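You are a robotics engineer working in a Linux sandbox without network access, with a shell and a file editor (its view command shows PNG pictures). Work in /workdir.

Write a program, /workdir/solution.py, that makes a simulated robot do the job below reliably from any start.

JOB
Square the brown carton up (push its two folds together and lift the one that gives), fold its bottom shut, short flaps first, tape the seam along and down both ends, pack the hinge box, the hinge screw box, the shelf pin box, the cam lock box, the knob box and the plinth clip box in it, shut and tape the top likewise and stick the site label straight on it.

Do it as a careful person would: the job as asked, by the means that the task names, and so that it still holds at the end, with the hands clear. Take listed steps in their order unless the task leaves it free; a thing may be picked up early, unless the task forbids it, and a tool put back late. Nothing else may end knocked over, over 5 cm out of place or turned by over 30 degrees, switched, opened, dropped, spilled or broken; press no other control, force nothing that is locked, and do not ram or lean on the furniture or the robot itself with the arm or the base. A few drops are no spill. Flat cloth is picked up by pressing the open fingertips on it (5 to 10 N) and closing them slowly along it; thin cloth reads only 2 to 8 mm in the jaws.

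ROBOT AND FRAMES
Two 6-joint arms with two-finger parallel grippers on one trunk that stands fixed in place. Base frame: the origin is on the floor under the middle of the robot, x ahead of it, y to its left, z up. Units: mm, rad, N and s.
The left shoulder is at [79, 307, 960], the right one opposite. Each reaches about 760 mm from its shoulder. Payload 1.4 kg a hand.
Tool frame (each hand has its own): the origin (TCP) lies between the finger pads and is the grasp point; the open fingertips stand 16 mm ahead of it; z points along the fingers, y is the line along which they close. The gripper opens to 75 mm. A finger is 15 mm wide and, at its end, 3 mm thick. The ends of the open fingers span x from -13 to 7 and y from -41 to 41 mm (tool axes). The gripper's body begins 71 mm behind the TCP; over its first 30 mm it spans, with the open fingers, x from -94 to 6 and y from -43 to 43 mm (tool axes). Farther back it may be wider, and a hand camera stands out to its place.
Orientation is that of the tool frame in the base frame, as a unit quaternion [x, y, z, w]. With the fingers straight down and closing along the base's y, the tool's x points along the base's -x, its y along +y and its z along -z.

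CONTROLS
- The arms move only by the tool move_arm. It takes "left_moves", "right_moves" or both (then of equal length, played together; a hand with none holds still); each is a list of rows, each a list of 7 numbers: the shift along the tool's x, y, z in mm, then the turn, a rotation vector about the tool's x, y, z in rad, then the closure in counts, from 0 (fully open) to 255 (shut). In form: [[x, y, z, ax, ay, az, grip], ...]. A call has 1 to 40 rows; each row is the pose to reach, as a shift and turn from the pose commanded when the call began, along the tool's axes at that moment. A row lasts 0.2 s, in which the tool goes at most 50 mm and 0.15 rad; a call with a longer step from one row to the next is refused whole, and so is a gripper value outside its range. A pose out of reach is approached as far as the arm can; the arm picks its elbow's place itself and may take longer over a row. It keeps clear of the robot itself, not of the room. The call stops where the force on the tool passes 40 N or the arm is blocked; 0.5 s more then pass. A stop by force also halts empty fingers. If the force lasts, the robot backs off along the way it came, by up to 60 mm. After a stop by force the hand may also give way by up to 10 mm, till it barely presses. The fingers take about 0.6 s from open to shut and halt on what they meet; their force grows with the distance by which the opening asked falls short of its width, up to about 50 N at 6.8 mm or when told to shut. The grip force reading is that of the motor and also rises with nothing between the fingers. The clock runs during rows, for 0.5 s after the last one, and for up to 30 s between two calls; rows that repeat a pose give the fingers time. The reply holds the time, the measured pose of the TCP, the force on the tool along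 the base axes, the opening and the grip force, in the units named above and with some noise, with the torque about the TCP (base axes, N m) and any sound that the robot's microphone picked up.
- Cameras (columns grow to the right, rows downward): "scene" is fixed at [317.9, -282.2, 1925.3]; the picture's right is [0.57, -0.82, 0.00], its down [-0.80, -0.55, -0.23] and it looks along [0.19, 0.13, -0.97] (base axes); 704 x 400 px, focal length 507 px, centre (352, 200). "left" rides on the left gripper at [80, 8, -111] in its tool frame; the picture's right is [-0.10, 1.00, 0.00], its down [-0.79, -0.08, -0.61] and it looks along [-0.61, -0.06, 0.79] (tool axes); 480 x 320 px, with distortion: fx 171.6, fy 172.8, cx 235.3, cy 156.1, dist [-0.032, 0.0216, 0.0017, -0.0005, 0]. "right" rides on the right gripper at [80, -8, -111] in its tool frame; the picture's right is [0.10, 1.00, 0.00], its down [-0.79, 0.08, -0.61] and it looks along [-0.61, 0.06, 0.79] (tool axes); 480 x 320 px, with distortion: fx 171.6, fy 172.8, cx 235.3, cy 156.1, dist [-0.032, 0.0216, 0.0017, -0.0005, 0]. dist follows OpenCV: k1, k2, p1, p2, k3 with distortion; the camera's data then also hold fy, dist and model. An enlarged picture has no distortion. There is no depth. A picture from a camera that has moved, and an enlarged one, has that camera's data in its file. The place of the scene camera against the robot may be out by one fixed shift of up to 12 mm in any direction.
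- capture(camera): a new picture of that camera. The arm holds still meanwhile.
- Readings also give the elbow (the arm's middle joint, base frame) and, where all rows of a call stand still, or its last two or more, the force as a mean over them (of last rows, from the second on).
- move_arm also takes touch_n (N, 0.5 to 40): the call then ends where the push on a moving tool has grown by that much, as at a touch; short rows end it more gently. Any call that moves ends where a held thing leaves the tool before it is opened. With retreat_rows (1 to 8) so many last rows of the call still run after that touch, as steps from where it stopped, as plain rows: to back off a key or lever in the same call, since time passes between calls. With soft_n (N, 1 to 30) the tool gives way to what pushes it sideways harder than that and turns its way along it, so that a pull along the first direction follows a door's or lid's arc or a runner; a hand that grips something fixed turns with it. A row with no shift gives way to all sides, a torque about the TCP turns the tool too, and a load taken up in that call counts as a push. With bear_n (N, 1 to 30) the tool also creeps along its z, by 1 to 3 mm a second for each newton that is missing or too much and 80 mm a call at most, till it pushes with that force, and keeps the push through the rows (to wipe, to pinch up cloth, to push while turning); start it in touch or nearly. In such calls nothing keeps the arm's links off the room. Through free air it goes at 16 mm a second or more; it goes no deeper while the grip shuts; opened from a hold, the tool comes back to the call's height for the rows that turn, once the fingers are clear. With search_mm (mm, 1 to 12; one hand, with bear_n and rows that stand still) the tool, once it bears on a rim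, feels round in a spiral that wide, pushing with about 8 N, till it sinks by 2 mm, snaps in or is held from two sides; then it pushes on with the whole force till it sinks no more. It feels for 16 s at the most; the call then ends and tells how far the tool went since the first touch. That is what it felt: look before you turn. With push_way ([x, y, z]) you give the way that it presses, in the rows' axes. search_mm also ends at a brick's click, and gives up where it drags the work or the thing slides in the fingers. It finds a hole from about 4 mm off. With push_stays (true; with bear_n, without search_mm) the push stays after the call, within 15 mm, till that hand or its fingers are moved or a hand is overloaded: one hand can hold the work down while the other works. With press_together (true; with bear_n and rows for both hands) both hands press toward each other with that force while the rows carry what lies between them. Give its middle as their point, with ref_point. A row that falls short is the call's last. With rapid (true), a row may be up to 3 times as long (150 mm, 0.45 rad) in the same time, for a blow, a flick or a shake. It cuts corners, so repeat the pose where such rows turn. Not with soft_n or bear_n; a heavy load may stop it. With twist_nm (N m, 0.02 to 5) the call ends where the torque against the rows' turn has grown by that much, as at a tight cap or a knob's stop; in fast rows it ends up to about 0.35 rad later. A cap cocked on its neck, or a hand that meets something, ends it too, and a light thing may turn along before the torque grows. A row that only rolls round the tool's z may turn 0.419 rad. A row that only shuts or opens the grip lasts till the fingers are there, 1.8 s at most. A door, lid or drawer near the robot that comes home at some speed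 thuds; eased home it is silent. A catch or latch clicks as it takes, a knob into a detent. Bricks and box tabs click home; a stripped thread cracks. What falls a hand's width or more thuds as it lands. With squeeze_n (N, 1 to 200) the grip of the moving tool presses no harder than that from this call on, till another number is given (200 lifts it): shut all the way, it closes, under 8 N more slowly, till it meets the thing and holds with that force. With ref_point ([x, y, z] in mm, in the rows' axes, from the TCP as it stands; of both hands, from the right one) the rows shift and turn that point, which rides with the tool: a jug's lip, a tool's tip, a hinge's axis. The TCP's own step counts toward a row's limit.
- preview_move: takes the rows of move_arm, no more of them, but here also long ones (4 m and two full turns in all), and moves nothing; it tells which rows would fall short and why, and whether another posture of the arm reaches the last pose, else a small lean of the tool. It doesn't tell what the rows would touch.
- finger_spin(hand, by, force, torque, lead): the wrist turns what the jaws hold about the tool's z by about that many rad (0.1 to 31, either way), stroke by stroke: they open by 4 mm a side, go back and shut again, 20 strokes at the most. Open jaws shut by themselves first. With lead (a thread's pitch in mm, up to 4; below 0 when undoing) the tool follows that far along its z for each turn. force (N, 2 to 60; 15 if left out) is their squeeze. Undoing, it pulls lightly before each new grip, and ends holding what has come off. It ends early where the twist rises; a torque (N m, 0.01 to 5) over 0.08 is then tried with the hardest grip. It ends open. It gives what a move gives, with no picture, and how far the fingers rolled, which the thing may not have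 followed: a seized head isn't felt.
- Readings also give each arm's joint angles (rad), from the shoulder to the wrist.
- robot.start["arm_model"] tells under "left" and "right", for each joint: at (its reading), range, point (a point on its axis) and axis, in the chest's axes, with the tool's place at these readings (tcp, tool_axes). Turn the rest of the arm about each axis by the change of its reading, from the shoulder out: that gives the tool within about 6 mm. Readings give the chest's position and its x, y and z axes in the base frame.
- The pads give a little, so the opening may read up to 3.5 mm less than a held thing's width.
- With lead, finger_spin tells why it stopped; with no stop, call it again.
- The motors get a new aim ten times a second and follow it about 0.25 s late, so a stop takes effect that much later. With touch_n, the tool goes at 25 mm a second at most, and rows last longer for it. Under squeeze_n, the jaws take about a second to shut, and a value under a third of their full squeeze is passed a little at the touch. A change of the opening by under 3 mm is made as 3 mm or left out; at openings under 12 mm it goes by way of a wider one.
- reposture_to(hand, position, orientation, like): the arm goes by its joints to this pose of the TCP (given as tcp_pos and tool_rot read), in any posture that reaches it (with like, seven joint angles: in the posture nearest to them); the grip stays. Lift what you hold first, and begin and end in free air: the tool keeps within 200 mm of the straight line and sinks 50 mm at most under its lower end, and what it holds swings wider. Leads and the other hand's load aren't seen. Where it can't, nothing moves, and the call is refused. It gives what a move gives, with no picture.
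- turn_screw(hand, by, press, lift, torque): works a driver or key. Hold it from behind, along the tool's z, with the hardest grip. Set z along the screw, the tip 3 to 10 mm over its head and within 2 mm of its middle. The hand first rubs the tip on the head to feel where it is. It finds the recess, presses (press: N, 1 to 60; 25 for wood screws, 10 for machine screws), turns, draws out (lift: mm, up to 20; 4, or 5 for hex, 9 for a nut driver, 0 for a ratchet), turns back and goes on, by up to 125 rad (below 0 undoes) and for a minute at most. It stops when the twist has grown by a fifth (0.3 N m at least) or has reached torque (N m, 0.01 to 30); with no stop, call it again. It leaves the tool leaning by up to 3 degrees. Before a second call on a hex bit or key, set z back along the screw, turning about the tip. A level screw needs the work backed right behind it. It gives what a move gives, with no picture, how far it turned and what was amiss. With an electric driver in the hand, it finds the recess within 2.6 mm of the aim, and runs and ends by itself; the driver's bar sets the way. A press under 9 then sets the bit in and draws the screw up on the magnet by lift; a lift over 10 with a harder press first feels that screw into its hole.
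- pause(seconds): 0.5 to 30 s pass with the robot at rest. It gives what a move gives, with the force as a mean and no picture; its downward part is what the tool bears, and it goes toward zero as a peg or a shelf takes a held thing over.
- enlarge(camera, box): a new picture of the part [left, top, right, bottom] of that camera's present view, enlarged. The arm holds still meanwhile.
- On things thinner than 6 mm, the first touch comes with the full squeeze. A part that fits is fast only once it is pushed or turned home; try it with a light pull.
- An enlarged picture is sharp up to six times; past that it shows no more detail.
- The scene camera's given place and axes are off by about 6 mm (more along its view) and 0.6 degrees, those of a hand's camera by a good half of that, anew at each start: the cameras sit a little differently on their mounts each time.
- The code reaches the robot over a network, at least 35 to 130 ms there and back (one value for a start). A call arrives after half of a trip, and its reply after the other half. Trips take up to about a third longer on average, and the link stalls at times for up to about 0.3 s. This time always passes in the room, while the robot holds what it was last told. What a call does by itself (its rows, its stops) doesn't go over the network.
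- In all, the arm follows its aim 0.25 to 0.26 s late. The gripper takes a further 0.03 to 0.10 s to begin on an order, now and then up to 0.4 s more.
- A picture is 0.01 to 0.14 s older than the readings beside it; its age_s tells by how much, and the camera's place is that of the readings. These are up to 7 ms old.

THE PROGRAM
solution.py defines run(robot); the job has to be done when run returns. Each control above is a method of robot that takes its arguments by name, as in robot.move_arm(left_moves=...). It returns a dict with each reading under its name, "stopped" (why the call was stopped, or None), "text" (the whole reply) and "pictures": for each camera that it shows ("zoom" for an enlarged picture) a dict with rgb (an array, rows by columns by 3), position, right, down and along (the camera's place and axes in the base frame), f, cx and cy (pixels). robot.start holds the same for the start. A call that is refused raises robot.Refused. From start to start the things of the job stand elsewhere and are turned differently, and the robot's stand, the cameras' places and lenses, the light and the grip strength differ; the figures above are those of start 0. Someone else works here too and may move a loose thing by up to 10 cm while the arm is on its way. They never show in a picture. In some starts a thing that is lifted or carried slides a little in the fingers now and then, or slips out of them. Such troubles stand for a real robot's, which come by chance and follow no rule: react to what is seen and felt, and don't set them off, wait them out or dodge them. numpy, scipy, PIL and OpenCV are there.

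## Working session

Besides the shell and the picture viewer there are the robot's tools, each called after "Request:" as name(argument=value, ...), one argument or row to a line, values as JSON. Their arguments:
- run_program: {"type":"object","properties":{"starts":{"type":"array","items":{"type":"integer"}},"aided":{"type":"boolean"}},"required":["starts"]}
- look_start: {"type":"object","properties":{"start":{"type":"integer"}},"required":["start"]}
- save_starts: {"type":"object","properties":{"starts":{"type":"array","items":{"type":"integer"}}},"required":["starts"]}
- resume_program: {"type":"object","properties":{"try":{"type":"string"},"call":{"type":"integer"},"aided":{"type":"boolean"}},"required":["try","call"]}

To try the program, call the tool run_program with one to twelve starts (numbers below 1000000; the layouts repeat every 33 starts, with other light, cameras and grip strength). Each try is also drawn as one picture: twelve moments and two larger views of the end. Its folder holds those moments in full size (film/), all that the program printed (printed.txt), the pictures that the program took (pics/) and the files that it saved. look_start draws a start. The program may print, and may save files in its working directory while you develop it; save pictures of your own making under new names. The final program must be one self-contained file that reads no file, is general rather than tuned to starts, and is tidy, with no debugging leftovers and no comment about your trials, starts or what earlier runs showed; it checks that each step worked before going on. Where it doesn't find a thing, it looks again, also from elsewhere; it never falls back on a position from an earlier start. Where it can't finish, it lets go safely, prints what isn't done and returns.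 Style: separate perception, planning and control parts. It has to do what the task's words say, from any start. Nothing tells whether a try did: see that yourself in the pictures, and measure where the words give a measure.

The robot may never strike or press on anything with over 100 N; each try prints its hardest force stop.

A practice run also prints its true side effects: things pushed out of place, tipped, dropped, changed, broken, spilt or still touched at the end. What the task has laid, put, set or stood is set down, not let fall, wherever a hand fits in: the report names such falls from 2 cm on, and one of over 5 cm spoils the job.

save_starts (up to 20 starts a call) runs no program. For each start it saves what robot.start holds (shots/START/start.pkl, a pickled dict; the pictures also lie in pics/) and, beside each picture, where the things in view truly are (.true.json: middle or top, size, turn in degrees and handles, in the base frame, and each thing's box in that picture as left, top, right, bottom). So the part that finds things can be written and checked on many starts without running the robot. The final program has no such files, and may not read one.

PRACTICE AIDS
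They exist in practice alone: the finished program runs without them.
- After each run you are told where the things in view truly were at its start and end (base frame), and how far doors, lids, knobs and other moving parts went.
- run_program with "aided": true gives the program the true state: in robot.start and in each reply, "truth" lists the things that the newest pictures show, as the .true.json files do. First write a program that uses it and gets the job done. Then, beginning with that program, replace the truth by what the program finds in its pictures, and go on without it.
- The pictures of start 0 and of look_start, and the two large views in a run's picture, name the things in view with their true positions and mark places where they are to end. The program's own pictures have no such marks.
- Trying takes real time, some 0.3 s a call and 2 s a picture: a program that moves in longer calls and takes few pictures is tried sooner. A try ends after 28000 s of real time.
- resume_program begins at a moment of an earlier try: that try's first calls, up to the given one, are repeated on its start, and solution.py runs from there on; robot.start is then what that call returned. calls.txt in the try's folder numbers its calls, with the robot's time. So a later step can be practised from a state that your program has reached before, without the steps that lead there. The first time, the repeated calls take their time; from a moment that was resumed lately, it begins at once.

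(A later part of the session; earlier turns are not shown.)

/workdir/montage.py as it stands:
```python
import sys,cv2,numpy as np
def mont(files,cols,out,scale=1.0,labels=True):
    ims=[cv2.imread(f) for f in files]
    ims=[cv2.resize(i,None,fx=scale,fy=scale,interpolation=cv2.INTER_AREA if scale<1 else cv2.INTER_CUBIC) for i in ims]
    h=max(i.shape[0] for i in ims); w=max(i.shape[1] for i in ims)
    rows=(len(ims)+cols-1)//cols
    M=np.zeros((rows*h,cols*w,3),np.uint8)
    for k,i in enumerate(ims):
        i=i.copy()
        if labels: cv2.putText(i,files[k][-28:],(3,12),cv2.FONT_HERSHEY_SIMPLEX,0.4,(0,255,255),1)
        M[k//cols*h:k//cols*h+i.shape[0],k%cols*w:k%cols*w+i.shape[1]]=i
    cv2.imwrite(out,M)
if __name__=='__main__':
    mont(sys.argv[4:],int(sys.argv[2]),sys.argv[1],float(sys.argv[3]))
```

```bash
cd /workdir/dev; cat b_arm.py h_planner.py z_job.py
```

```text
# A waypoint of a hand: its pose, its opening, and the force that a part of it exerts there.
Step = collections.namedtuple("Step", "pose opening force part", defaults=(None, NO_FORCE, TIP))

# What a hand carries, in its tool frame: balls that cover it, its weight and its centre of mass.
Load = collections.namedtuple("Load", "balls weight balance", defaults=(np.zeros((0, 4)), 0.0, TIP))


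class Arm:
    """An arm's kinematics, with the errors by which the real arm differs from its readings.

    The joints are swing, shoulder, elbow, pitch, yaw and roll. The errors are a small turn and
    shift of each joint's frame and of the camera's seat; the joints also sag and have some play.
    """

    SHOULDER_OUT, UPPER_ARM, FOREARM, FOREARM_RISE, WRIST_LINK = 20.0, 264.0, 245.0, 60.0, 74.0
    LINKS = np.array([(0, 0, 0), (SHOULDER_OUT, 0, 0), (0, 0, UPPER_ARM), (FOREARM, 0, FOREARM_RISE),
                      (WRIST_LINK, 0, 0), (0, 0, 0)])
    AXES = np.array([EZ, EY, EY, EY, EZ, EX])
    WRIST_TO_TCP = vec(44.0, 0.0, 166.3)
    TOOL = Pose.aimed((0, 0, 0), EX, -EZ).stepped(WRIST_TO_TCP)
    LOW = vec(-2.58, -1.535, 0.035, -1.535, -1.535, -2.059)
    HIGH = vec(2.58, 2.059, 3.054, 1.535, 1.535, 2.059)
    USUAL = vec(0.0, 0.2, 1.9, 0.4, 0.0, 0.0)
    STIFFNESS = vec(80, 80, 80, 10, 10, 10) * 1000.0
    SAG, PLAY = vec(0, 0.3, 0, 1.1, 0, 0) * DEG / 300, vec(0, 0.1, 0.25, 0.2, 0.25, 0.15) * DEG
    ERROR_SPREAD = np.ravel(np.repeat((DEG, 1), 3) * np.array([
        (0.3, 0.7, 0.5, 7, 3, 2), (0.1, 0.4, 0.1, 0.5, 0.5, 3), (0.1, 0.3, 0.1, 0.5, 0.5, 1),
        (0.1, 2.0, 0.1, 1.5, 0.5, 0.5), (0.2, 0.6, 2.0, 1.5, 0.5, 0.5), (2.5, 0.3, 0.8, 3, 0.5, 0.5),
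        (0.25, 0.25, 0.25, 3, 2.5, 2.5)]))

    def __init__(self, side):
        self.side = side
        self.base = vec(60, 300 if side == "left" else -300, 960)
        self.errors = np.zeros(len(self.ERROR_SPREAD))
        self.offsets = np.zeros(6)

    def set_errors(self, errors):
        self.errors = errors
        self.offsets = self.joints(self.real_chain(self.USUAL)[1]) - self.USUAL

    def joints(self, tool):
        """The joint angles of the ideal arm for a tool pose; None if it is too far."""
        wrist = tool @ -self.WRIST_TO_TCP - self.base
        swing = math.atan2(wrist[1], wrist[0])
        c, s = math.cos(swing), math.sin(swing)
        local = np.array([[c, s, 0], [-s, c, 0], [0, 0, 1]]) @ tool.R
        yaw = math.asin(max(-1.0, min(1.0, local[1, 2])))
        pitch = math.atan2(-local[2, 2], local[0, 2])
        up = vec(math.sin(pitch), 0, math.cos(pitch))
        roll = math.atan2(up @ local[:, 1], -up @ local[:, 0])
        out = math.hypot(wrist[0], wrist[1]) - self.SHOULDER_OUT - self.WRIST_LINK * math.cos(pitch)
        high = wrist[2] + self.WRIST_LINK * math.sin(pitch)
        fore, reach = math.hypot(self.FOREARM, self.FOREARM_RISE), math.hypot(out, high)
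        cos_bend = (reach ** 2 - self.UPPER_ARM ** 2 - fore ** 2) / (2 * self.UPPER_ARM * fore)
        if abs(cos_bend) >= 1:
            return None
        bend = math.acos(cos_bend)
        shoulder = math.atan2(out, high) - math.atan2(fore * math.sin(bend), self.UPPER_ARM + fore * cos_bend)
        elbow = bend + math.atan2(self.FOREARM_RISE, self.FOREARM)
        return vec(swing, shoulder, elbow, pitch - shoulder - elbow + math.pi / 2, yaw, roll)

    def room(self, tool):
        """How far (rad) the tightest joint is from its end; below zero if the pose can't be had."""
        q = self.joints(tool)
        if q is None:
            return -1.0
        read = q - self.offsets
        stretch = min(q[2], read[2]) - math.atan2(self.FOREARM_RISE, self.FOREARM) - 0.25
        return min((read - self.LOW).min(), (self.HIGH - read).min(), stretch, math.pi / 2 - 0.03 - abs(q[4]))

    def chain(self, q, errors=None):
        """The frames of the six joints, and the tool's pose."""
        frame, frames = Pose(self.base), []
        for k, angle in enumerate(q - vec(0, 0, math.pi / 2, 0, 0, 0)):
            link = Pose(self.LINKS[k], spun(self.AXES[k] * angle))
            frame = frame @ (link if errors is None else displaced(link, errors[6 * k:6 * k + 6]))
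            frames.append(frame)
        return frames, frame @ self.TOOL

    def lines(self, frames):
        """A point and the direction of each joint's axis."""
        return np.array([f.p for f in frames]), np.array([f.R @ axis for f, axis in zip(frames, self.AXES)])

    def real_chain(self, q):
        frames, tool = self.chain(q)
        points, axes = self.lines(frames)
        levers = -np.cross(axes, tool @ (-40, 0, -110) - points)[:, 2]
        return self.chain(q + self.SAG * levers + self.PLAY * np.tanh(levers / 10), self.errors)

    def real(self, read):
        """Where the tool is when it is read at this pose."""
        q = self.joints(read)
        return read if q is None else self.real_chain(q)[1]

    def reading(self, tool):
        """The pose to command so that the tool really gets to this one."""
        read = self.chain(self.joints(tool) - self.offsets)[1]
        for _ in range(2):
            read = tool @ self.real(read).inv() @ read
        return read

    def camera(self, read, told):
        """The real pose of the hand's camera, and the twist of it that each error makes."""
        frames, tool = self.real_chain(self.joints(read))
        camera = tool @ displaced(read.inv() @ told, self.errors[36:])
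        pairs = zip(frames + [camera], [Pose()] + frames[:-1] + [tool])
        return camera, np.vstack([frame_twists(Pose(frame.p, parent.R)) for frame, parent in pairs])

    def levers(self, tool, part):
        """The torque on each joint for a unit force of a part of the hand along each axis."""
        points, axes = self.lines(self.chain(self.joints(tool))[0])
        return np.cross(axes, tool @ part - points)

    def burden(self, tool, load):
        """The torque with which each joint bears a load."""
        return self.levers(tool, load.balance)[:, 2] * load.weight

    def aim(self, step, load):
        """The pose to aim at so that the soft arm, with its load, stands at the step and exerts its force."""
        q = self.joints(step.pose)
        if q is None or not (load.weight or np.any(step.force)):
            return step.pose
        torques = self.levers(step.pose, step.part) @ step.force + self.burden(step.pose, load)
        return self.chain(q + torques / self.STIFFNESS)[1]

    def push(self, tool, aim, part, load):
        """The force that a part of the hand exerts when the arm is held off its aim like this."""
        torques = (self.joints(aim) - self.joints(tool)) * self.STIFFNESS - self.burden(tool, load)
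        trust = vec(1, 1, 1, 4, 4, 4)
        return np.linalg.lstsq(self.levers(tool, part) * trust[:, None], torques * trust, rcond=None)[0]


def frame_twists(frame):
    """Unit turns about a frame's axes and unit shifts along them, as twists about the origin."""
    axes = frame.R.T
    return np.block([[axes, np.cross(frame.p, axes)], [np.zeros((3, 3)), axes]])


def displaced(frame, error):
    """A frame turned about its origin and shifted by six small values along its parent's axes."""
    return Pose(frame.p + error[3:], spun(error[:3]) @ frame.R)


# ======================================================================================
# Planning: where to do what
# ======================================================================================

class Planner:
    """Suits the manoeuvres to the world and picks the places for them."""

    GOOD = 0.45

    def __init__(self, arms, world):
        self.arms, self.world, self.rated = arms, world, {}

    def suit(self, manoeuvre, *touched, balls=None):
        return manoeuvre.suited(self.arms, Obstacles(self.world.blocks(*touched), balls))

    def supposing(self, **things):
        """A planner for the world as it would be with these things changed."""
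        planner = copy.copy(self)
        planner.world = copy.copy(self.world)
        vars(planner.world).update(things)
        return planner

    def room_round(self, balls, *touched):
        """The least distance of some balls from what stands on the table."""
        return Obstacles(self.world.blocks(*touched)[1:]).gaps(balls).min()

    def places(self, xs, ys, yaws):
        return [Pose.flat(x, y, self.world.height, yaw) for x, y, yaw in itertools.product(xs, ys, yaws)]

    def squaring(self, *gone):
        """The anchor and the fork that open the carton where it lies, and the ease of it all."""
        carton = self.world.carton
        base = carton.base()

        @functools.cache
        def after_shift(shift):
            swept = np.vstack([carton.opened(spread * DEG, shift).balls() for spread in (75, 145)])
            room = self.room_round(swept, carton, *gone) / 12
            square = carton.opened(math.pi / 2, shift)
            strayed = square.supposed(place=square.place.moved((-10, -30, 0)))
            return room if room < 0 else min(room, self.standing_up(square).ease, self.standing_up(strayed).ease + 0.3)

        @functools.cache
        def suited(kind, shift, along):
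            return self.suit(kind(base, shift=shift, along=along, spread=carton.spread / DEG), carton, *gone)

        def ease_of(option):
            found = min(after_shift(option[0]), ((base @ (option[1], 125, 0))[0] - self.world.edge - 15) / 10)
            for kind in (Anchor, Fork):
                found = found - 1 if found < 0 else min(found, suited(kind, *option).ease)
            return found

        options = itertools.product((0, 25, 50, 75, 100), (0, -18, 18, -32, 32))
        best, found = choose(options, ease_of, lambda option: option[0] / 500 + abs(option[1]) / 300)
        return suited(Anchor, *best), suited(Fork, *best), found

    def making_room(self, good_enough):
        """Where the gun and then the flat carton have to go for the squaring; None for each that may stay."""
        carton, gun = self.world.carton, self.world.gun
        if self.squaring()[2] > good_enough:
            return None, None

        def ease_of(place):
            moved = carton.supposed(place=place)
            if place is carton.place:
                return min(self.GOOD, self.squaring(gun)[2]) / self.GOOD
            found = min(self.room_round(moved.balls(), carton, gun) / 10, (place.p[0] - self.world.edge - 95) / 10)
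            found = found if found < 0 else min(found, *(slide.ease for slide in self.sliding(place, gun)))
            found = found if found < 0 else min(found, self.supposing(carton=moved).squaring(gun)[2])
            return min(self.GOOD, found) / self.GOOD

        x, y, _ = carton.place.p
        places = self.places(x + vec(0, -35, 35, -70, 70, 100), y + vec(0, -25, -50, 25, 50),
                             {carton.place.yaw, np.clip(carton.place.yaw, -3 * DEG, 8 * DEG)})
        place, _ = choose([carton.place, *places], ease_of,
                          lambda place: 0.1 * (place is not carton.place) + carton.place.gap(place)[0] / 500)
        later = self.supposing(carton=carton.supposed(place=place))
        blocked = later.squaring()[2] < 0.8 * min(self.GOOD, later.squaring(gun)[2])
        blocked |= place is not carton.place and Obstacles(gun.blocks()).gaps(later.world.carton.balls()).min() < 8
        return self.gun_aside(later) if blocked else None, None if place is carton.place else place

    def sliding(self, goal, *gone):
        carton = self.world.carton
        return [self.suit(Slide(carton.place, goal=goal, side=side), carton, *gone) for side in SIDES]

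    def carrying_gun(self, goal):
        """The manoeuvre that lays the gun down at a goal; its ease takes in the room that the gun has there."""
        gun = self.world.gun
        balls = gun.load(goal).balls
        room = min(self.room_round(balls, gun) / 15, (balls[:, 0].min() - self.world.edge + 25) / 20)
        if room < 0:
            return GunCarry(gun.place, ease=room - 1)
        if gun.place not in self.rated:
            self.rated[gun.place] = self.suit(GunCarry(gun.place, goal=gun.place), gun).ease
        kind = GunCarry if self.rated[gun.place] > 0.05 or gun.place.yaw < 40 * DEG else GunTurn
        carry = self.suit(kind(gun.place, goal=goal), gun)
        return carry.varied(ease=min(room, carry.ease))

    def gun_aside(self, later):
        gun = self.world.gun

        def ease_of(place):
            moved = gun.supposed(place=place)
            found = min(self.carrying_gun(place).ease, later.room_round(gun.load(place).balls, gun) / 15)
            found = found if found < 0 else min(found, later.supposing(gun=moved).squaring()[2])
            return min(self.GOOD, found) / self.GOOD

        x, y, _ = gun.place.p
        places = self.places(x + vec(0, -50, 40, -100), y - vec(30, 60, 90, 120), vec(15, 0, -15) * DEG)
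        return choose(places, ease_of, lambda place: np.dot(gun.place.gap(place), (1 / 500, 0.2)))[0]

    def holding_gun(self, place):
        return self.suit(GunHold(place), self.world.gun)

    def taping(self, grasp):
        return self.suit(Stroke(self.world.carton.top(), grasp=grasp), self.world.carton)

    def steadying(self, stroke, *touched):
        return self.suit(Steady(stroke.frame), *touched, balls=stroke.balls(self.arms["right"]) + (0, 0, 0, 10))

    def gun_parking(self):
        """Where to lay the gun so that it can be taken for taping and is out of the carton's way.

        If it can't be brought there in one go, a place on the way; None if it is as well off where it is.
        """
        world = self.world
        at_work = [world.carton.standing(self.work_place(shut, world.gun), shut) for shut in (False, True)]
        carton = Obstacles([block for each in (world.carton, *at_work) for block in each.blocks()])

        def ease_of(place, manoeuvres=(self.holding_gun, self.carrying_gun)):
            found = min(1, (carton.gaps(Gun.load(place).balls).min() - 30) / 30)
            for manoeuvre in manoeuvres:
                found = found - 1 if found < 0 else min(found, manoeuvre(place).ease)
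            return found

        def off_course(place):
            return math.dist(place.p[:2], (410, -550)) / 400

        yaws = vec(35, 45, 55, 65) * DEG
        best, found = choose(self.places(range(380, 501, 30), range(-505, -641, -15), yaws), ease_of, off_course)
        if found < 0:
            yaws = world.gun.place.yaw + vec(0, -25, 25, -50, 50) * DEG
            best, found = choose(self.places((400, 440, 480), (-560, -600, -640), yaws),
                                 lambda place: ease_of(place, [self.carrying_gun]), off_course)
        return best if found > max(0, ease_of(world.gun.place, [self.holding_gun]) + 0.2) else None

    def gun_return(self):
        """Where to put the gun back: as it was found, or as near to that as the hand has room for."""
        home = self.world.gun.home
        places = self.places(*home.p[:2, None] + vec(0, -13, 13, -25, 25), home.yaw + vec(0, 11, -11, -21) * DEG)
        return choose(places, lambda place: min(1, self.carrying_gun(place).ease / self.GOOD),
                      lambda place: np.dot(home.gap(place), (0.01, 1)))[0]

    def handling(self, place, shut):
        """How easily the arms do their most awkward work on a carton that stands at this place."""
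        key, world = (*place.p, place.yaw, shut), self.world
        if key not in self.rated:
            carton, movable = Carton().standing(place, shut), (world.carton, world.gun, *world.boxes)
            stroke = Stroke(carton.top(), grasp=GunHold(None, pitch=105).grasp())
            grasp = BoxGrasp(None, box=world.boxes[0], pitch=84, lean=0, twist=0).grasp()
            awkward = [NearFlap(carton.crease(Carton.NEAR), start=0), FarFlap(carton.crease(Carton.FAR), start=0),
                       RightFlap(carton.crease(Carton.RIGHT)), stroke,
                       *[Stow(place, slot=Pose.flat(30, 0, 7, -math.pi / 2), grasp=grasp)] * shut]
            found = min(self.suit(manoeuvre, *movable).ease for manoeuvre in awkward)
            self.rated[key] = found if found < 0 else min(found, self.steadying(stroke, *movable).ease)
        return self.rated[key]

    def work_place(self, shut, *gone):
        """Where to stand the carton: well within reach and clear of everything, in the end also of the gun's home."""
        world = self.world
        standing = world.carton.standing(Pose(), shut).balls()
        obstacles = Obstacles(world.blocks(world.carton, *gone)[1:])
        gun_at_home = Obstacles(world.gun.supposed(place=world.gun.home).blocks())

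        def ease_of(place):
            balls = placed(place, standing)
            found = min(obstacles.gaps(balls).min() / 30, gun_at_home.gaps(balls).min() / 20 if shut else 1,
                        (place.p[0] - world.edge - 90) / 20)
            return found - 2 if found < 0.2 else min(found, self.handling(place, shut))

        places = self.places(range(425, 501, 15), range(-330, -224, 15), vec(21, 24, 27) * DEG)
        best = Pose.flat(455, -285, world.height, 24 * DEG)
        return choose(places, ease_of, lambda place: np.dot(best.gap(place), (1 / 200, 1)))[0]

    def standing_up(self, carton):
        edge = carton.place.stepped((carton.depth(), -85 * math.cos(carton.spread), 0))
        length = carton.depth() + Carton.HALF_HEIGHT + Carton.FLAP
        landing = EX * (Carton.HALF_WIDTH - (15 if carton.other_end_shut else 0))
        goal = self.work_place(carton.other_end_shut).stepped(-landing)
        return self.suit(StandUp(edge, goal=goal, length=length, landing=landing), carton)

    def dragging(self):
        """The manoeuvre that takes the standing carton to its work place; None if it is near enough."""
        carton = self.world.carton
        goal = self.work_place(carton.other_end_shut)
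        shift, angle = carton.place.gap(goal)
        if shift < 14 and angle < 2.5 * DEG:
            return None
        crease, goal = (each.crease(Carton.NEAR) for each in (carton, carton.supposed(place=goal)))
        left, _, near, _ = carton.flaps / DEG
        drags = [EndDrag(crease, goal=goal, angle=near)] * int(left > 70 and not carton.taped)
        drags += [Drag(crease, goal=goal)] * int(near < 15)
        return max((self.suit(drag, carton) for drag in drags), key=lambda drag: drag.ease, default=None)

    def laying_down(self):
        """For both hands, the manoeuvre that lays the carton down with its open end toward the robot."""
        world, carton = self.world, self.world.carton
        foot = carton.place.stepped((Carton.HALF_WIDTH, 0, 0))

        @functools.cache
        def suited(goal, side):
            return self.suit(LayDown(foot, goal=goal, side=side), carton)

        def ease_of(goal):
            laid = carton.laid_down(goal)
            from_edge = laid.corners()[:, 0].min() - world.edge
            found = min(1, self.room_round(laid.balls(), carton) / 40, (from_edge - 5) / 20)
            for side in SIDES:
                found = found - 1 if found < 0 else min(found, suited(goal, side).ease)
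            return found if found < 0 else min(found, self.standing_up(laid).ease)

        goals = self.places(range(290, 441, 25), range(-200, -291, -30), vec(5, 14) * DEG)
        best, _ = choose(goals, ease_of, lambda goal: math.dist(goal.p[:2], (365, -245)) / 400)
        return [suited(best, side) for side in SIDES]

    def taking_box(self, box, sides=("right",), **given):
        def merit(grasp):
            return grasp.ease - (abs(grasp.pitch - 84) / 4 + abs(grasp.lean) + abs(grasp.twist)) / 100

        options = [self.suit(BoxGrasp(end, box=box, side=side, **given), box) for side in sides for end in box.ends()]
        return max(options, key=merit)

    def fetching(self, box, pitch):
        """The grasps that bring a box into the right hand at this pitch: that one alone, or by way of another place."""
        plain = dict(lean=0, twist=0)
        direct = self.taking_box(box, pitch=pitch, **plain)
        if direct.ease > self.GOOD:
            return [direct]
        first = self.taking_box(box, SIDES)

        def laying(goal):
            return self.suit(first.varied(frame=goal, **plain), box)

        def ease_of(goal):
            found = min(1, self.room_round(box.load(goal).balls, box) / 30, (goal.p[0] - self.world.edge - 45) / 15)
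            found = found - 2 if found < 0 else min(found, laying(goal).ease)
            moved = box.supposed(place=goal)
            return found - 1 if found < 0 else min(found, self.taking_box(moved, pitch=pitch, **plain).ease)

        yaws = vec(0, -25, 25, -55, 55, -85, 85) * DEG
        goals = self.places(range(270, 541, 30), range(-90, 211, 30), yaws) + self.places(*box.place.p[:2, None], yaws)
        goal, found = choose(goals, ease_of, lambda goal: math.dist(goal.p[:2], (380, 0)) / 500 + abs(goal.yaw) / 10)
        return [direct] if direct.ease > min(first.ease, found) else [first, laying(goal).varied(ease=found)]

    def sweeping(self, box):
        """The sweep that topples a box toward where there is most room for it."""
        def rated(side, course):
            sweep = self.suit(Sweep(Pose(box.place.p), side=side, course=course), box)
            ahead = balls_at([sweep.at(along, 20).pose @ TIP for along in (50, 90)], 0.0)
            x, y = ahead[-1, :2]
            room = min(self.room_round(ahead, box), x - self.world.edge, self.world.leftmost + 40 - y)
            return sweep.varied(ease=min(3 * sweep.ease, room / 100))

        return max(itertools.starmap(rated, itertools.product(SIDES, range(0, 360, 30))), key=lambda sweep: sweep.ease)

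    def next_box(self):
        """The grasps for the first of the loose boxes that the hands have room to fetch."""
        pitch, plans = 55 if len(self.world.carton.contents) < 2 else 84, []
        for box in self.world.loose_boxes():
            plans.append(self.fetching(box, pitch))
            if min(grasp.ease for grasp in plans[-1]) > 0.2:
                break
        return max(plans, key=lambda plan: min(grasp.ease for grasp in plan))

    def slot(self, box):
        """Where the next box goes in the carton: two rows from the right wall on, then on top of these.

        The left end stays empty, so that its flap can be bent far enough in.
        """
        contents = self.world.carton.contents
        row, side = contents[len(contents) % 2::2], 1 if len(contents) % 2 else -1
        if len(row) < 2:
            y, z = sum(each.length + 9 for each in row) + box.length / 2 - 111, 7
        else:
            y, z = -14, 6 + max(each.height for each in row)
        return Pose.flat(side * (box.width / 2 + 4.5), y, z, -math.pi / 2)

    def stowing(self, grasp):
        carton = self.world.carton
        return self.suit(Stow(carton.place, slot=self.slot(grasp.box), grasp=grasp.grasp()), carton)

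    def labelling(self):
        """How to take the label, and how to lay it along the seam on the near half of the carton's top."""
        world = self.world
        close_work = self.supposing(carton=world.carton.supposed(place=world.carton.place.moved(-6 * EZ)))

        @functools.cache
        def suited(side, twist, roll, way):
            place = world.carton.top() @ Pose.flat(-37, 0, 2 - Label.HEIGHT, way * DEG)
            hold = dict(side=side, twist=twist, roll=roll)
            grasp = self.suit(LabelGrasp(world.label.place, **hold), world.label)
            return grasp, close_work.suit(LabelLaying(place, **hold))

        options = [("left", 0, 90, -90), ("left", 0, -90, -90), ("left", -15, 90, -90), ("left", -30, 90, -90),
                   ("right", -45, 90, 90), ("right", -60, 90, 90), ("right", -30, 90, 90), ("right", 0, -90, -90)]
        best, _ = choose(options, lambda option: min(each.ease for each in suited(*option)),
                         lambda option: 0.04 * options.index(option))
        return suited(*best)

    def dabbing(self):
        label, carton = self.world.label, self.world.carton
        return self.suit(Dab(Pose.flat(*label.place.p[:2], carton.top().p[2] + 2, carton.place.yaw)), carton)


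# ======================================================================================
# The job
# ======================================================================================

class Job:
    """Does the steps in their order, each until it has worked."""

    def __init__(self, robot):
        self.rig, self.world = Rig(robot), World()
        self.eyes = Lookout(self.rig, self.world)
        self.planner = Planner({side: hand.arm for side, hand in self.rig.hands.items()}, self.world)
        self.equip()  # dev
    def equip(self):  # dev
        self.squarer, self.turner, self.taper = Squarer(self), Turner(self), Taper(self)
        self.folder, self.packer, self.labeller = Folder(self), Packer(self), Labeller(self)

    def persist(self, step, look_again=None, attempts=4):
        """Do a step; after a trouble let go, look again and have another go."""
        hands = [hand for hand in self.rig.hands.values() if not hand.busy]
        for left in reversed(range(attempts)):
            try:
                return step()
            except Trouble as trouble:
                log('TROUBLE', self.rig.robot.n, trouble); peek()  # dev
                Skill(self).recover(hands)
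                if not left or any(hand.thing and not hand.holds(hand.thing) for hand in self.rig.hands.values()):
                    raise
                print(f"Trying again, since {trouble}.")
                if look_again:
                    look_again()

    def seal(self):
        self.turner.straighten()
        self.folder.shut()
        self.taper.tape()

    def withdraw(self):
        for hand in self.rig.hands.values():
            self.eyes.step_aside(hand)

    def steps(self):
        """For each step: what it is for, the step, how to look again after a trouble, and how often to try."""
        turner, folder, taper = self.turner, self.folder, self.taper
        carton, gun, label = (functools.partial(self.eyes.find, thing)
                              for thing in (self.world.carton, self.world.gun, self.world.label))

        def closing(end):
            steps = turner.straighten, folder.bend_short_flaps, folder.tuck_left_flap, folder.crease_far_flap
            return [*((f"fold the {end}", step, folder.look_again, 3) for step in steps),
                    (f"tape the {end}", self.seal, folder.look_again, 4)]

        return [("find the things", self.eyes.survey, None, 2),
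                ("square the carton up", self.squarer.square, self.squarer.look_again, 7),
                ("stand the carton up", turner.stand_up, carton, 4),
                ("lay the tape gun ready", taper.park_gun, gun, 4),
                *closing("bottom"),
                *(("turn the carton over", step, carton, 4)
                  for step in (turner.lay_down, turner.stand_up, turner.straighten)),
                ("pack the boxes", self.packer.pack, None, 1),
                *closing("top"),
                ("put the tape gun back", taper.return_gun, gun, 4),
                ("stick the label on", self.labeller.stick, label, 3),
                ("smooth the label down", self.labeller.smooth, carton, 3),
                ("take the hands away", self.withdraw, None, 2)]

    def run(self):
        steps = self.steps()
        for done, (_, *step) in enumerate(steps):
            if not dev_step(self, done, step[0]): continue  # dev
            try:
                self.persist(*step)
            except Exception as trouble:
                log('GAVE UP', self.rig.robot.n, trouble if isinstance(trouble, Trouble) else traceback.format_exc())  # dev
                with contextlib.suppress(Trouble):
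                    Skill(self).give_up()
                    self.withdraw()
                undone = dict.fromkeys(purpose for purpose, *_ in steps[done:])
                print(f"Stopped, since {trouble}. Not done: {', '.join(undone)}.")
                return
        print("The carton is packed, taped and labelled.")


def run(robot):
    return begin(robot).run()  # dev
    Job(robot).run()
```

```bash
cd /workdir/dev; cat n_lookout.py; cat devtools.py off.py | cut -c1-200; cat ../runs/089_start21/pics/296_zoom.json; ls ../runs/089_start21/pics | tail -24 | tr '\n' ' '
```

```text
# ======================================================================================
# Control: looking
# ======================================================================================

class Lookout:
    """Takes the pictures and keeps the world up to date with them."""

    ASIDE = {"left": (75, -15, 115, 65, 0, 0), "right": (-100, -15, 115, 65, 0, 0)}
    SURVEY_POSTURES = {
        "left": ((-5, 10, 100, 10, -45, 105), (-60, 0, 145, 15, 50, 100), (-10, -10, 90, 75, 0, 15),
                 (-30, 10, 70, 80, -20, -15), (-35, -10, 100, 55, -20, -55), (-50, 10, 105, 15, 5, -100),
                 (-15, 10, 130, -15, -50, -95), (20, 0, 120, 80, -50, -105)),
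        "right": ((-70, 10, 115, 55, 60, 95), (-25, -10, 145, 65, 65, 85), (-5, 10, 135, -30, 70, 100),
                  (55, -10, 130, 20, -15, 65), (15, 10, 100, 45, 0, -10), (75, -5, 145, 75, -65, -55),
                  (55, 10, 90, 70, -20, -105), (-5, -5, 125, -15, 60, -85))}
    ANY_YAW, SLIGHT_YAW = np.arange(0, 180, 15) * DEG, np.arange(-48, 49, 8) * DEG

    def __init__(self, rig, world):
        self.rig, self.world, self.drift, self.whites = rig, world, Pose(), {}
        self.wide = {camera: View(picture, camera) for camera, picture in rig.robot.start["pictures"].items()}
        self.seats = {side: hand.read.inv() @ self.wide[side].told for side, hand in rig.hands.items()}

    def whole(self, camera):
        """The camera's whole view as it is placed now, without a new picture."""
        wide = self.wide[camera]
        wide.pose = self.rig.hands[camera].at @ self.seats[camera] if camera in SIDES else self.drift @ wide.told
        return wide

    def view(self, camera, points=None):
        """A new picture of the part of a camera's view that holds these points."""
        wide, hand = self.whole(camera), self.rig.hands.get(camera)
        box = (0, 0, *wide.size) if points is None else wide.box_round(points)
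        reply = self.rig.robot.enlarge(camera=camera, box=[int(value) for value in box])
        view = View(reply["pictures"]["zoom"], camera, hand and hand.read)
        view.pose = hand.arm.camera(hand.read, view.told)[0] if hand else self.drift @ view.told
        view.white = self.whites.get(camera, view.white)
        for each in self.rig.hands.values():
            parts = arm_parts(each.arm, each.arm.joints(each.read) + each.arm.offsets, each.at, each.gap)
            if each is hand:
                view.hide(parts[:3], 2)
            else:
                view.hide(parts, 6)
                view.hide([placed(each.at, each.load.balls)], 2)
        return view

    def region(self, centre, half, height):
        return cuboid((-half[0], -half[1], 0), (*half, height)) + centre

    def step_aside(self, hand):
        self.rig.travel(hand, Step(hand.arm.chain(vec(*self.ASIDE[hand.side]) * DEG)[1]), self.world.blocks())

    def shows(self, camera, point):
        wide = self.whole(camera)
        return (wide.pose.inv() @ point)[2] > 60 and np.all(np.abs(wide.project(point) / wide.size - 0.5) < 0.5)

    def views_of(self, thing, corners, reach):
        """New pictures round a thing's corners from each camera that has them in view and doesn't carry it."""
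        points = cuboid(corners.min(0) - (reach, reach, 0), corners.max(0) + (reach, reach, 0))
        carriers = [side for side, hand in self.rig.hands.items() if hand.thing and hand.thing.name == thing.name]
        views = [self.view(camera, points) for camera in self.wide
                 if camera not in carriers and self.shows(camera, points.mean(0))]
        on_table = thing.loose and thing is not self.world.carton
        return [self.screened(view, points.mean(0)) for view in views] if on_table else views

    def screened(self, view, point):
        """The view, with those of the carton's panels marked that stand before a point."""
        for screen in self.world.carton.screens(view.pose.p, point):
            fill_hull(view.hidden, view.project(screen))
        return view

    def find(self, thing):
        """Locate a thing anew: where it was, then farther round, then with the hands looking from elsewhere.

        If it may also be in other states, the one that matches best is taken. A surprise needs a better match.
        """
        for stage, needed in enumerate(((0.6, 0.72), (thing.enough, 0.72), (thing.enough, 0.6), (thing.enough,) * 2)):
            states = [state.supposed() for state in (thing, *thing.other_states)]
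            corners = np.vstack([state.corners() for state in states])
            for hand in self.rig.hands.values():
                if stage > 1 and not hand.busy:
                    self.watch(hand, corners.mean(0), distance=110 + 90 * stage)
            reach, turns = (140, thing.turns) if stage else (25, vec(0, -6, 6) * DEG)
            views = self.views_of(thing, corners, reach + 5)
            fits = {state: fit for state in states
                    if views and (fit := state.locate(views, state.place.p, (reach, reach), state.place.yaw + turns))}
            best = max(fits, key=lambda state: fits[state].agreement + 0.03 * (state is states[0]), default=None)
            surprise = best is not states[0] or thing.place.gap(best.place)[0] > 30
            if best and fits[best].agreement > needed[int(surprise)] and fits[best].spread[:2].max() < thing.vaguest:
                vars(thing).update(vars(best), other_states=())
                return
        raise Trouble(f"the {thing.name} is not to be seen")

    def glimpse(self, thing):
        """Take as the rough place of a thing whose outline can't be made out that of its colour."""
        rough = thing.supposed()
        if not rough.spot(self.views_of(thing, thing.corners(), 145), thing.place.p, (140, 140), self.ANY_YAW):
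            raise Trouble(f"the {thing.name} is not to be seen")
        thing.place = rough.place

    def long_flap_stands(self):
        carton = self.world.carton
        views = self.views_of(carton, np.vstack([carton.corners(), carton.top() @ (EZ * 55)]), 10)
        log('   sprung', *(carton.looks_sprung(flap, views) for flap in (Carton.NEAR, Carton.FAR)))  # dev
        return any(carton.looks_sprung(flap, views) > 0.55 for flap in (Carton.NEAR, Carton.FAR))

    def gun_in_hand(self, place):
        """The gun's place in the right hand's tool frame as that hand's camera sees it, searched from this one."""
        view = self.view("right")
        view.pose, view.hidden = self.seats["right"], np.zeros_like(view.hidden)
        return Gun.in_hand(view, place)

    def watch(self, hand, point, taken=np.zeros((0, 4)), **given):
        """Take a hand to where its camera sees a point, clear of the room taken; False if there is no such place."""
        glance, blocks = Glance(Pose(point), side=hand.side, camera=self.seats[hand.side], **given), self.world.blocks()
        taken = np.vstack([taken, self.rig.hands[other(hand.side)].balls()]) + (0, 0, 0, 35)
        glance = glance.suited({hand.side: hand.arm}, Obstacles(blocks, taken))
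        if glance.ease > 0.2:
            self.rig.travel(hand, Step(glance.outline()[0].pose), blocks)
        return glance.ease > 0.2

    def give_way(self, hand, point, taken):
        """Take an idle hand out of the room that the other arm needs, if possible to where it sees a point."""
        if Obstacles(self.world.STAND[1:2], taken).gaps(hand.balls()).min() < 35 and not self.watch(hand, point, taken):
            self.step_aside(hand)

    def boxes_moved(self):
        """Look from above whether the loose boxes are still where they were, and find those that are not."""
        boxes = self.world.loose_boxes()
        view = boxes and self.view("scene", np.vstack([box.corners() + shift for box in boxes for shift in (-20, 20)]))
        missing = {box: box.place for box in boxes if box.missing_from(self.screened(view, box.place.p))}
        for box in missing:
            self.find(box)
        return any(box.place.gap(place)[0] > 8 for box, place in missing.items())

    def searches(self):
        """For each thing, the middle and half size of the part of the table to search, and its yaws."""
        world, z = self.world, self.world.height
        searches = {box: (vec(480, 140, z), (290, 300), self.ANY_YAW) for box in world.boxes}
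        searches[world.carton] = (vec(460, -280, z), (200, 220), self.SLIGHT_YAW)
        searches[world.gun] = (vec(500, -610, z), (220, 200), self.SLIGHT_YAW)
        searches[world.label] = (vec(620, 60, z), (180, 220), self.SLIGHT_YAW)
        searches[world.card] = (vec(700, -220, z), (250, 250), self.SLIGHT_YAW / 2)
        return searches

    def survey(self):
        """Look at the table from above and from both hands, calibrate, and locate everything."""
        rig, world = self.rig, self.world
        for hand in (rig.right, rig.left):
            self.step_aside(hand)
        self.whites["scene"] = table_colour([self.view("scene")], world.height)
        overviews = [self.view("scene", self.region((x, y, world.height), half, 60))
                     for x, y, half in ((480, 140, (270, 270)), (480, -400, (280, 370)), (740, -220, (260, 400)))]
        close = {side: self.tour(hand) for side, hand in rig.hands.items()}
        self.make_out(overviews + close["left"] + close["right"])
        for hand in rig.hands.values():
            hand.aim = hand.arm.real(hand.told)
        world.surveyed = True

    def tour(self, hand):
        """Pictures of the table from a hand in a round of postures."""
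        views = []
        for posture in self.SURVEY_POSTURES[hand.side]:
            self.rig.travel(hand, Step(hand.arm.chain(vec(*posture) * DEG)[1]), self.world.blocks())
            self.rig.note(self.rig.robot.pause(seconds=0.5))
            views.append(self.view(hand.side))
        self.step_aside(hand)
        self.whites[hand.side] = table_colour(views, self.world.height)
        for view in views:
            view.white = self.whites[hand.side]
        return views

    def make_out(self, views):
        """Calibrate on the plainest things, calibrate again on more of them, and make sure of the rest."""
        world, calibration = self.world, None
        arms = {side: hand.arm for side, hand in self.rig.hands.items()}
        *bright_boxes, dark_box = sorted(world.boxes, key=lambda box: isinstance(box, DarkBox))
        for large, reaches in ([world.carton], (75, 20)), ([world.carton, world.gun, world.label], (25,)):
            seen = [thing for thing in large + bright_boxes if thing.spot(views, *self.searches()[thing])]
            for thing in large:
                if thing not in seen:
                    raise Trouble(f"the {thing.name} is nowhere to be seen")
            calibration = Calibration(arms, views, seen, calibration)
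            agreeing = calibration.solve(reaches)
            self.drift, world.height = calibration.drift, calibration.height
        if min(agreeing.values()) < 5:
            raise Trouble("the cameras do not agree on what lies on the table")
        dark_box.lookalikes = [world.label.place @ cuboid(*Label.FEEDER)]
        for box in world.boxes:
            if not box.single_out(views, *self.searches()[box]):
                raise Trouble(f"the {box.name} is nowhere to be seen")
        world.card.spot(views, *self.searches()[world.card])
        world.edge = table_edge(views, world.height, world.things())
        world.leftmost = max(thing.corners()[:, 1].max() for thing in world.things())


# ---------------- development aids (not part of the final program) ----------------
import traceback, pickle, json, time, sys, io, zlib
np.set_printoptions(precision=1, suppress=True, linewidth=170)
_LOG = ['']; DRY = False; STRICT = False; _G = globals()
def log(*a):
    _LOG.append(' '.join(f'{x:.2f}' if isinstance(x, float) else str(x) for x in a))
    with open('log.txt', 'w') as f: f.write('\n'.join(_LOG) + '\n')
def I(v): return ','.join(str(int(round(x))) for x in v)

class Spy:
    def __init__(self, robot, n0=0):
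        self._r = robot; self.n = n0; self.Refused = robot.Refused; self.start = robot.start
        self.truth = {t['name']: t for t in robot.start.get('truth', [])}; self.fresh = list(self.truth); self.clock = 0
    def __getattr__(self, name):
        f = getattr(self._r, name)
        def call(**k):
            r = f(**k); self.n += 1
            self.clock = r.get('clock', self.clock)
            if r.get('truth'):
                self.truth.update({t['name']: t for t in r['truth']}); self.fresh = [t['name'] for t in r['truth']]
            extra = [l for l in r['text'].split('\n') if not l.startswith(('clock', 'left_', 'right_', 'chest', 'taken', 'left joints', 'right joints', 'stops so far'))]
            if extra and name not in ('enlarge',): log('   !!', self.n, ' | '.join(extra).replace('; the commanded pose is now the measured one','').replace(', approached as far as the arm can',''))
            if r.get('stopped') and STRICT: raise RuntimeError(r['stopped'])
            return r
        return call

class _P(pickle.Pickler):
    def persistent_id(self, o):
        if isinstance(o, type) and _G.get(o.__name__) is o and o.__name__ != 'Rotation': return o.__name__
        if isinstance(o, Spy): return 'ROBOT'
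def dumps(o):
    b = io.BytesIO(); _P(b).dump(o); return zlib.compress(b.getvalue(), 3)
def loads(b, robot=None):
    class U(pickle.Unpickler):
        def persistent_load(self, k): return robot if k == 'ROBOT' else _G[k]
    return U(io.BytesIO(zlib.decompress(b))).load()

def checkpoint(job, name):
    job.rig.note(job.rig.robot.pause(seconds=0.5))
    for v in job.eyes.wide.values(): v.rgb = None
    with open(f'cp_{name}.pkl', 'wb') as f: f.write(dumps((job.rig.robot.n, job)))
    log('== checkpoint', name, 'call', job.rig.robot.n, f't{job.rig.robot.clock:.0f}')

def begin(robot):
    spy = Spy(robot)
    if not RESUME: job = Job(spy)
    else:
        spy.n, job = min((loads(b, spy) for b in RESUME), key=lambda c: sum(math.dist(h.read.p, robot.start[s + '_tcp_pos']) for s, h in c[1].rig.hands.items())); job.equip(); job.planner.rated = {}; 
    _G['JOB'] = job
    return job

def st(tag, sides=SIDES):
    rig = JOB.rig
    log(f'[{rig.robot.n}] {tag}', *[f'| {s[0]} tip {I(h.at @ TIP)} lag {I(h.at.p - h.aim.p)} push {I(h.push())} g{h.gap:.1f}' for s, h in rig.hands.items() if s in sides])

def zoom(centre, radius, camera='scene'):
    v = JOB.eyes.whole(camera); c = np.array(centre, float)
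    return JOB.eyes.view(camera, [c + v.pose.R[:, 1] * radius, c - v.pose.R[:, 1] * radius])

def carton_truth():
    r = JOB.rig.robot; T = r.truth; out = []
    for n in sorted(r.fresh):
        t = T[n]
        if n == 'brown carton': out.append(f"carton {I(t['centre'])} yaw {t['yaw']} tilt {t['tilt']}")
        elif 'carton' in n and 'now' in t and (abs(t['now']) > 1.5): out.append(''.join(w[0] for w in n.split()[2:]) + f" {t['now']:.0f}")
    if out: log('    truth:', ', '.join(out))

def why(P, m, *touched, balls=None):
    arm = P.arms[m.side]; w = P.world; worst = (9, '')
    groups = {'table': w.blocks()[:1], 'stand': list(w.STAND), **{t.name[:6]: t.blocks() for t in w.things() if t.name not in [x.name for x in touched]}}
    for k, s in enumerate(m.outline()):
        r = arm.room(s.pose); q = arm.joints(s.pose)
        worst = min(worst, (r / 12 / DEG, f'step{k} joints {None if q is None else I(q / DEG)}'))
        if q is None: continue
        worst = min(worst, (arm.room(arm.aim(s, m.load())) / 6 / DEG, f'step{k} aim'))
        B = arm_balls(arm, q, np.vstack([hand_balls(s.opening), m.load().balls])); want = wanted_gaps(B)
        for n, b in groups.items():
            g = Obstacles(b).gaps(B); i = np.argmin(g / want); worst = min(worst, (g[i] / want[i], f'step{k} ball{i} {n} {g[i]:.0f}mm'))
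        if balls is not None:
            g = Obstacles(w.STAND[:1], balls).gaps(B); i = np.argmin(g / want); worst = min(worst, (g[i] / want[i] + 1e-6, f'step{k} ball{i} balls {g[i]:.0f}mm'))
    return worst[1]
def dm(m): return type(m).__name__ + '(' + ' '.join(f'{getattr(m, k, None)}' for k in m.choices) + f') {m.ease:.2f}'

PEEK = True; SAVE = True
def peek(centre=None, radius=230):
    if PEEK and not DRY and JOB.world.carton.place:
        c = JOB.world.carton; v = zoom(c.place.p + (0, 0, 100) if centre is None else centre, radius); carton_truth()
        cv2.imwrite(f'peek_{JOB.rig.robot.n:04d}.jpg', v.rgb[..., ::-1])
def overlay(v,things=(),scale=1.0,hid=True):
    im=v.rgb[...,::-1].copy()
    if hid: im[v.hidden>0.5]=(im[v.hidden>0.5]*0.7+np.array([70,0,70])).clip(0,255)
    for t in things:
        if t.place:
            for s in t.solids():
                p=v.project(t.place@s)
                if np.abs(p).max()<5000: cv2.polylines(im,[cv2.convexHull((p*8).round().astype(np.int32))],True,(0,255,0),1,cv2.LINE_AA,3)
    return cv2.resize(im,None,fx=scale,fy=scale,interpolation=cv2.INTER_AREA)
def seen(t, was, views, last, fits):
    extra = f' spread {t.spread / DEG:.0f} flaps {I(t.flaps / DEG)}' if isinstance(t, Carton) else ''
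    text = f'  saw {t.name} by {"".join(v.camera[0] for v in views)} {last} ' + (f'at {I(t.place.p[:2])}/{t.place.yaw / DEG:.0f} moved {I(t.place.p[:2] - was.p[:2])}/{(t.place.yaw - was.yaw) / DEG:.1f
    if 'JOB' not in _G: return print(text)
    n = JOB.rig.robot.n; log(f'[{n}]' + text)
    if SAVE:
        cv2.imwrite(f'saw_{n:04d}.jpg', np.hstack([overlay(v, [t], 320 / v.size[1]) for v in views]))
        slim = [copy.copy(v) for v in views]
        for v in slim: vars(v).pop('tone', None)
        open(f'saw_{n:04d}.pkl', 'wb').write(dumps((t.supposed(place=was), slim)))
FIRST = None; LAST = 99
def dev_step(job, k, step):
    if k < (getattr(job, 'at_step', 0) if FIRST is None else FIRST) or k > LAST + 1: return False
    if k > getattr(job, 'at_step', 0): job.at_step = k; checkpoint(job, f'{k:02d}'); _LOG[-1] += ' -> ' + step.__name__
    return k <= LAST
# offline helpers
import glob,json,pickle,os,sys,time
for _p in sorted(glob.glob('/workdir/dev/[a-z]_*.py')): exec(compile(open(_p).read(),_p,'exec'))
np.set_printoptions(precision=1, suppress=True, linewidth=170)
def I(v): return ','.join(str(int(round(x))) for x in v)
def load(path):
    j=json.load(open(path[:-4]+'.json')); j['rgb']=cv2.imread(path)[...,::-1]
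    return View(j)
def rect(v,frame,ur,vr,res,grid=10):
    """picture of the frame's xy plane: x to the right, y down"""
    us=np.arange(ur[0],ur[1],res);vs=np.arange(vr[0],vr[1],res)
    U,V=np.meshgrid(us,vs); px=v.project(frame@np.stack([U,V,U*0],-1)).astype('f4')
    im=cv2.remap(v.rgb[...,::-1].copy(),px[...,0],px[...,1],cv2.INTER_CUBIC)
    if grid:
      for u in range(int(math.ceil(ur[0]/grid))*grid,int(ur[1]),grid):
        for w in range(int(math.ceil(vr[0]/grid))*grid,int(vr[1]),grid):
            c=(int(round((u-ur[0])/res)),int(round((w-vr[0])/res)))
            big=u%(5*grid)==0 and w%(5*grid)==0
            cv2.circle(im,c,2 if big else 1,(0,0,255) if big else (255,80,0),-1)
            if big: cv2.putText(im,f'{u},{w}',(c[0]+2,c[1]-3),0,0.35,(0,200,0),1)
    return im
def stack(ims,cols):
    h=max(i.shape[0] for i in ims); w=max(i.shape[1] for i in ims)
    M=np.zeros((-(-len(ims)//cols)*h,cols*w,3),np.uint8)
    for k,i in enumerate(ims): M[k//cols*h:k//cols*h+i.shape[0],k%cols*w:k%cols*w+i.shape[1]]=i
    return M
def truth(s):
    T={}
    for c in ('left','right','scene'): T.update({t['name']:t for t in json.load(open(f'/workdir/shots/{s}/pics/000_{c}.true.json'))['things']})
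    return T
def flat_truth(s):
    T=truth(s)
    if 'brown carton' in T: t=T['brown carton']; return Pose.flat(*t['centre'][:2],740,(t['yaw']+90)*DEG)
    for n,off in (('back wall',170),('left wall',-35)):
        if 'brown carton '+n in T:
            t=T['brown carton '+n]; a=t['axis']; return Pose.flat(*t['centre'][:2],740,math.atan2(-a[1],-a[0])).stepped((0,off,0))
    t=T['brown carton inside']; return Pose.flat(*t['top'][:2],740,(t['yaw']+90)*DEG).stepped((45,0,0))
exec(compile(open('/workdir/dev/devtools.py').read(),'devtools','exec'))
if 'Job' not in globals():
    class Job: pass
def views(s,run='051'): return loads(open(f'/workdir/runs/{run}_start{s}/views.pkl','rb').read())
def survey_views(run):
    """the survey's views of a run, rebuilt from its pictures with the calibration that it ended with"""
    n,job=loads(open(f'{run}/cp_01.pkl','rb').read()); eyes,rig=job.eyes,job.rig
    files=[f for f in sorted(glob.glob(f'{run}/pics/*_zoom.png'),key=lambda f:int(os.path.basename(f).split('_')[0]))][1:20]
    class R:
        def enlarge(s,**k): return {'pictures':{'zoom':s.pic}}
    rig.robot=R(); out=[]
    for k,f in enumerate(files):
        cam='scene' if k<3 else 'left' if k<11 else 'right'
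        pic=json.load(open(f[:-4]+'.json')); pic['rgb']=cv2.imread(f)[...,::-1]; rig.robot.pic=pic
        for s,h in rig.hands.items():
            h.read=View(pic).told@eyes.seats[s].inv() if s==cam else h.arm.chain(vec(*eyes.ASIDE[s])*DEG)[1]
        out.append(eyes.view(cam))
    return job,out
{"position": [224.6, -1125.1, 1737.7], "right": [0.9454, -0.3259, 0.0], "down": [-0.2164, -0.6279, -0.7476], "along": [0.2436, 0.7068, -0.6641], "f": 742.5, "cx": 364.8, "cy": 129.8, "age_s": 0.115}243_zoom.json 243_zoom.png 260_zoom.json 260_zoom.png 275_zoom.json 275_zoom.png 276_zoom.json 276_zoom.png 281_zoom.json 281_zoom.png 282_zoom.json 282_zoom.png 283_zoom.json 283_zoom.png 284_zoom.json 284_zoom.png 289_zoom.json 289_zoom.png 290_zoom.json 290_zoom.png 295_zoom.json 295_zoom.png 296_zoom.json 296_zoom.png 
```

```bash
cd /workdir; P=runs/089_start21/pics; python3 montage.py /tmp/m.png 4 0.6 $P/281_zoom.png $P/282_zoom.png $P/283_zoom.png $P/284_zoom.png $P/289_zoom.png $P/290_zoom.png $P/295_zoom.png $P/296_zoom.png; awk '/checkpoint 09/,/checkpoint 12/' runs/090_start21/log.txt | cut -c1-220; grep -n -B6 -A3 TROUBLE runs/090_start21/log.txt | cut -c1-200 | head -40
```

```text
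== checkpoint 09 call 262 t422 -> lay_down
plan LayDown(70 70 42) 1.00 LayDown(40 60 42) 1.00
[268]  saw carton by srl [0.35, 0.87] at 463,-284/30 moved 15,-6/5.6 spread 89 flaps 86,86,89,89
TROUBLE 268 the carton is not where it was
    truth: carton 384,-323,876 yaw -59.0 tilt 90, fbf 90, lbf 90, lw 88, rbf 92, rw 88
[275]  saw carton by srl [0.35, 0.86] at 463,-284/30 moved 0,0/0.0 spread 89 flaps 86,85,88,89
plan LayDown(70 70 42) 1.00 LayDown(40 60 42) 0.32
[280]  saw carton by srl [0.35, 0.86] at 464,-283/30 moved 0,1/0.1 spread 88 flaps 85,85,88,88
[283] hang | l tip 377,-131,1002 lag -4,23,-31 push 1,-5,1 g75.0 | r tip 425,-313,1001 lag 15,-23,-14 push -3,5,2 g75.0
    truth: carton 364,-229,981 yaw -73.0 tilt 155, fbf 90, lbf 90, lw 88, rbf 91, rw 88
[287]  saw carton by s [0.16, 1.0, np.float64(2.4)] at 491,-199/17 moved -6,-2/2.9 spread 92 flaps -1,1,0,0
[287]  saw carton by s [0.1, 0.79] at 447,-215/17 moved -17,68/-13.0 spread 87 flaps 85,85,88,88
[288]  saw carton by s [0.17, 1.0, np.float64(2.3)] at 491,-199/17 moved -6,-1/2.8 spread 92 flaps 0,1,0,0
[288]  saw carton by s [0.14, 0.77] at 447,-215/17 moved -17,68/-12.9 spread 87 flaps 85,85,88,88
[294]  saw carton by srl [0.38, 0.81] at 491,-198/17 moved -6,-1/2.8 spread 93 flaps 0,-1,0,-2
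[294]  saw carton by srl [0.31, 0.58] at 450,-215/18 moved -14,67/-12.6 spread 87 flaps 85,86,88,88
    truth: carton 488,-193,915 yaw -73.0 tilt 180, fbf 90, lbf 90, lw 88, rw 88
== checkpoint 10 call 295 t470 -> stand_up
plan StandUp(40 75 90) 0.98
[302]  saw carton by srl [0.35, 0.91] at 491,-198/17 moved 0,-1/0.1 spread 92 flaps 2,0,-1,1
[311]  saw carton by srl [0.33, 0.85] at 477,-302/24 moved 7,-2/0.2 spread 93 flaps -1,-1,1,0
[311]  saw carton by srl [0.28, 0.32, np.float64(1.8)] at 500,-251/23 moved 9,-53/6.5 spread 94 flaps 23,1,8,-2
    truth: carton 552,-259,792 yaw -65.0 tilt 90, fbf 90, lw 88, rw 88
== checkpoint 11 call 312 t499 -> straighten
== checkpoint 12 call 313 t500 -> pack
124-   roller (133, -44, 40) arms 51 54 -5,-8,0 trim -1,0,-4 push [ 0.1 -4.8 -0.8]
125-   !! 254 heard: snap
126-[261]  saw tape gun by sr [0.52, 0.83] at 408,-599/38 moved 0,-1/1.7
127-== checkpoint 09 call 262 t422 -> lay_down
128-plan LayDown(70 70 42) 1.00 LayDown(40 60 42) 1.00
129-[268]  saw carton by srl [0.35, 0.87] at 463,-284/30 moved 15,-6/5.6 spread 89 flaps 86,86,89,89
130:TROUBLE 268 the carton is not where it was
131-    truth: carton 384,-323,876 yaw -59.0 tilt 90, fbf 90, lbf 90, lw 88, rbf 92, rw 88
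132-[275]  saw carton by srl [0.35, 0.86] at 463,-284/30 moved 0,0/0.0 spread 89 flaps 86,85,88,89
133-plan LayDown(70 70 42) 1.00 LayDown(40 60 42) 0.32
--
167-[340] down | r tip 536,-359,769 lag 3,2,4 push 1,-1,-2 g45.4
168-   off [ 7.7 -1.7  5.3]
169-   missing False slot 531,-360,748 -65 ([534.0, -358.0, 763.0], 26.0, 0)
170-plan BoxGrasp(84 20 0 0) 1.00
171-[345]  saw shelf pin box by sl [0.55, 1.0] at 368,190/14 moved 1,-1/0.4
172-[345]  saw shelf pin box by sl [0.47, 0.62] at 369,184/15 moved 1,-7/0.9
173:TROUBLE 348 the fingers did not close on the shelf pin box as they should
174-    truth: carton 549,-262,792 yaw -65.0 tilt 90, bw 92, rbf 90, rw 88
175-[354]  saw shelf pin box by sl [-0.19, 0.0, np.float64(30.0)] at 368,190/14 moved 0,0/0.0
176-[354]  saw shelf pin box by sl [-0.2, 0.0, np.float64(30.0)] at 368,190/14 moved 0,0/0.0
```

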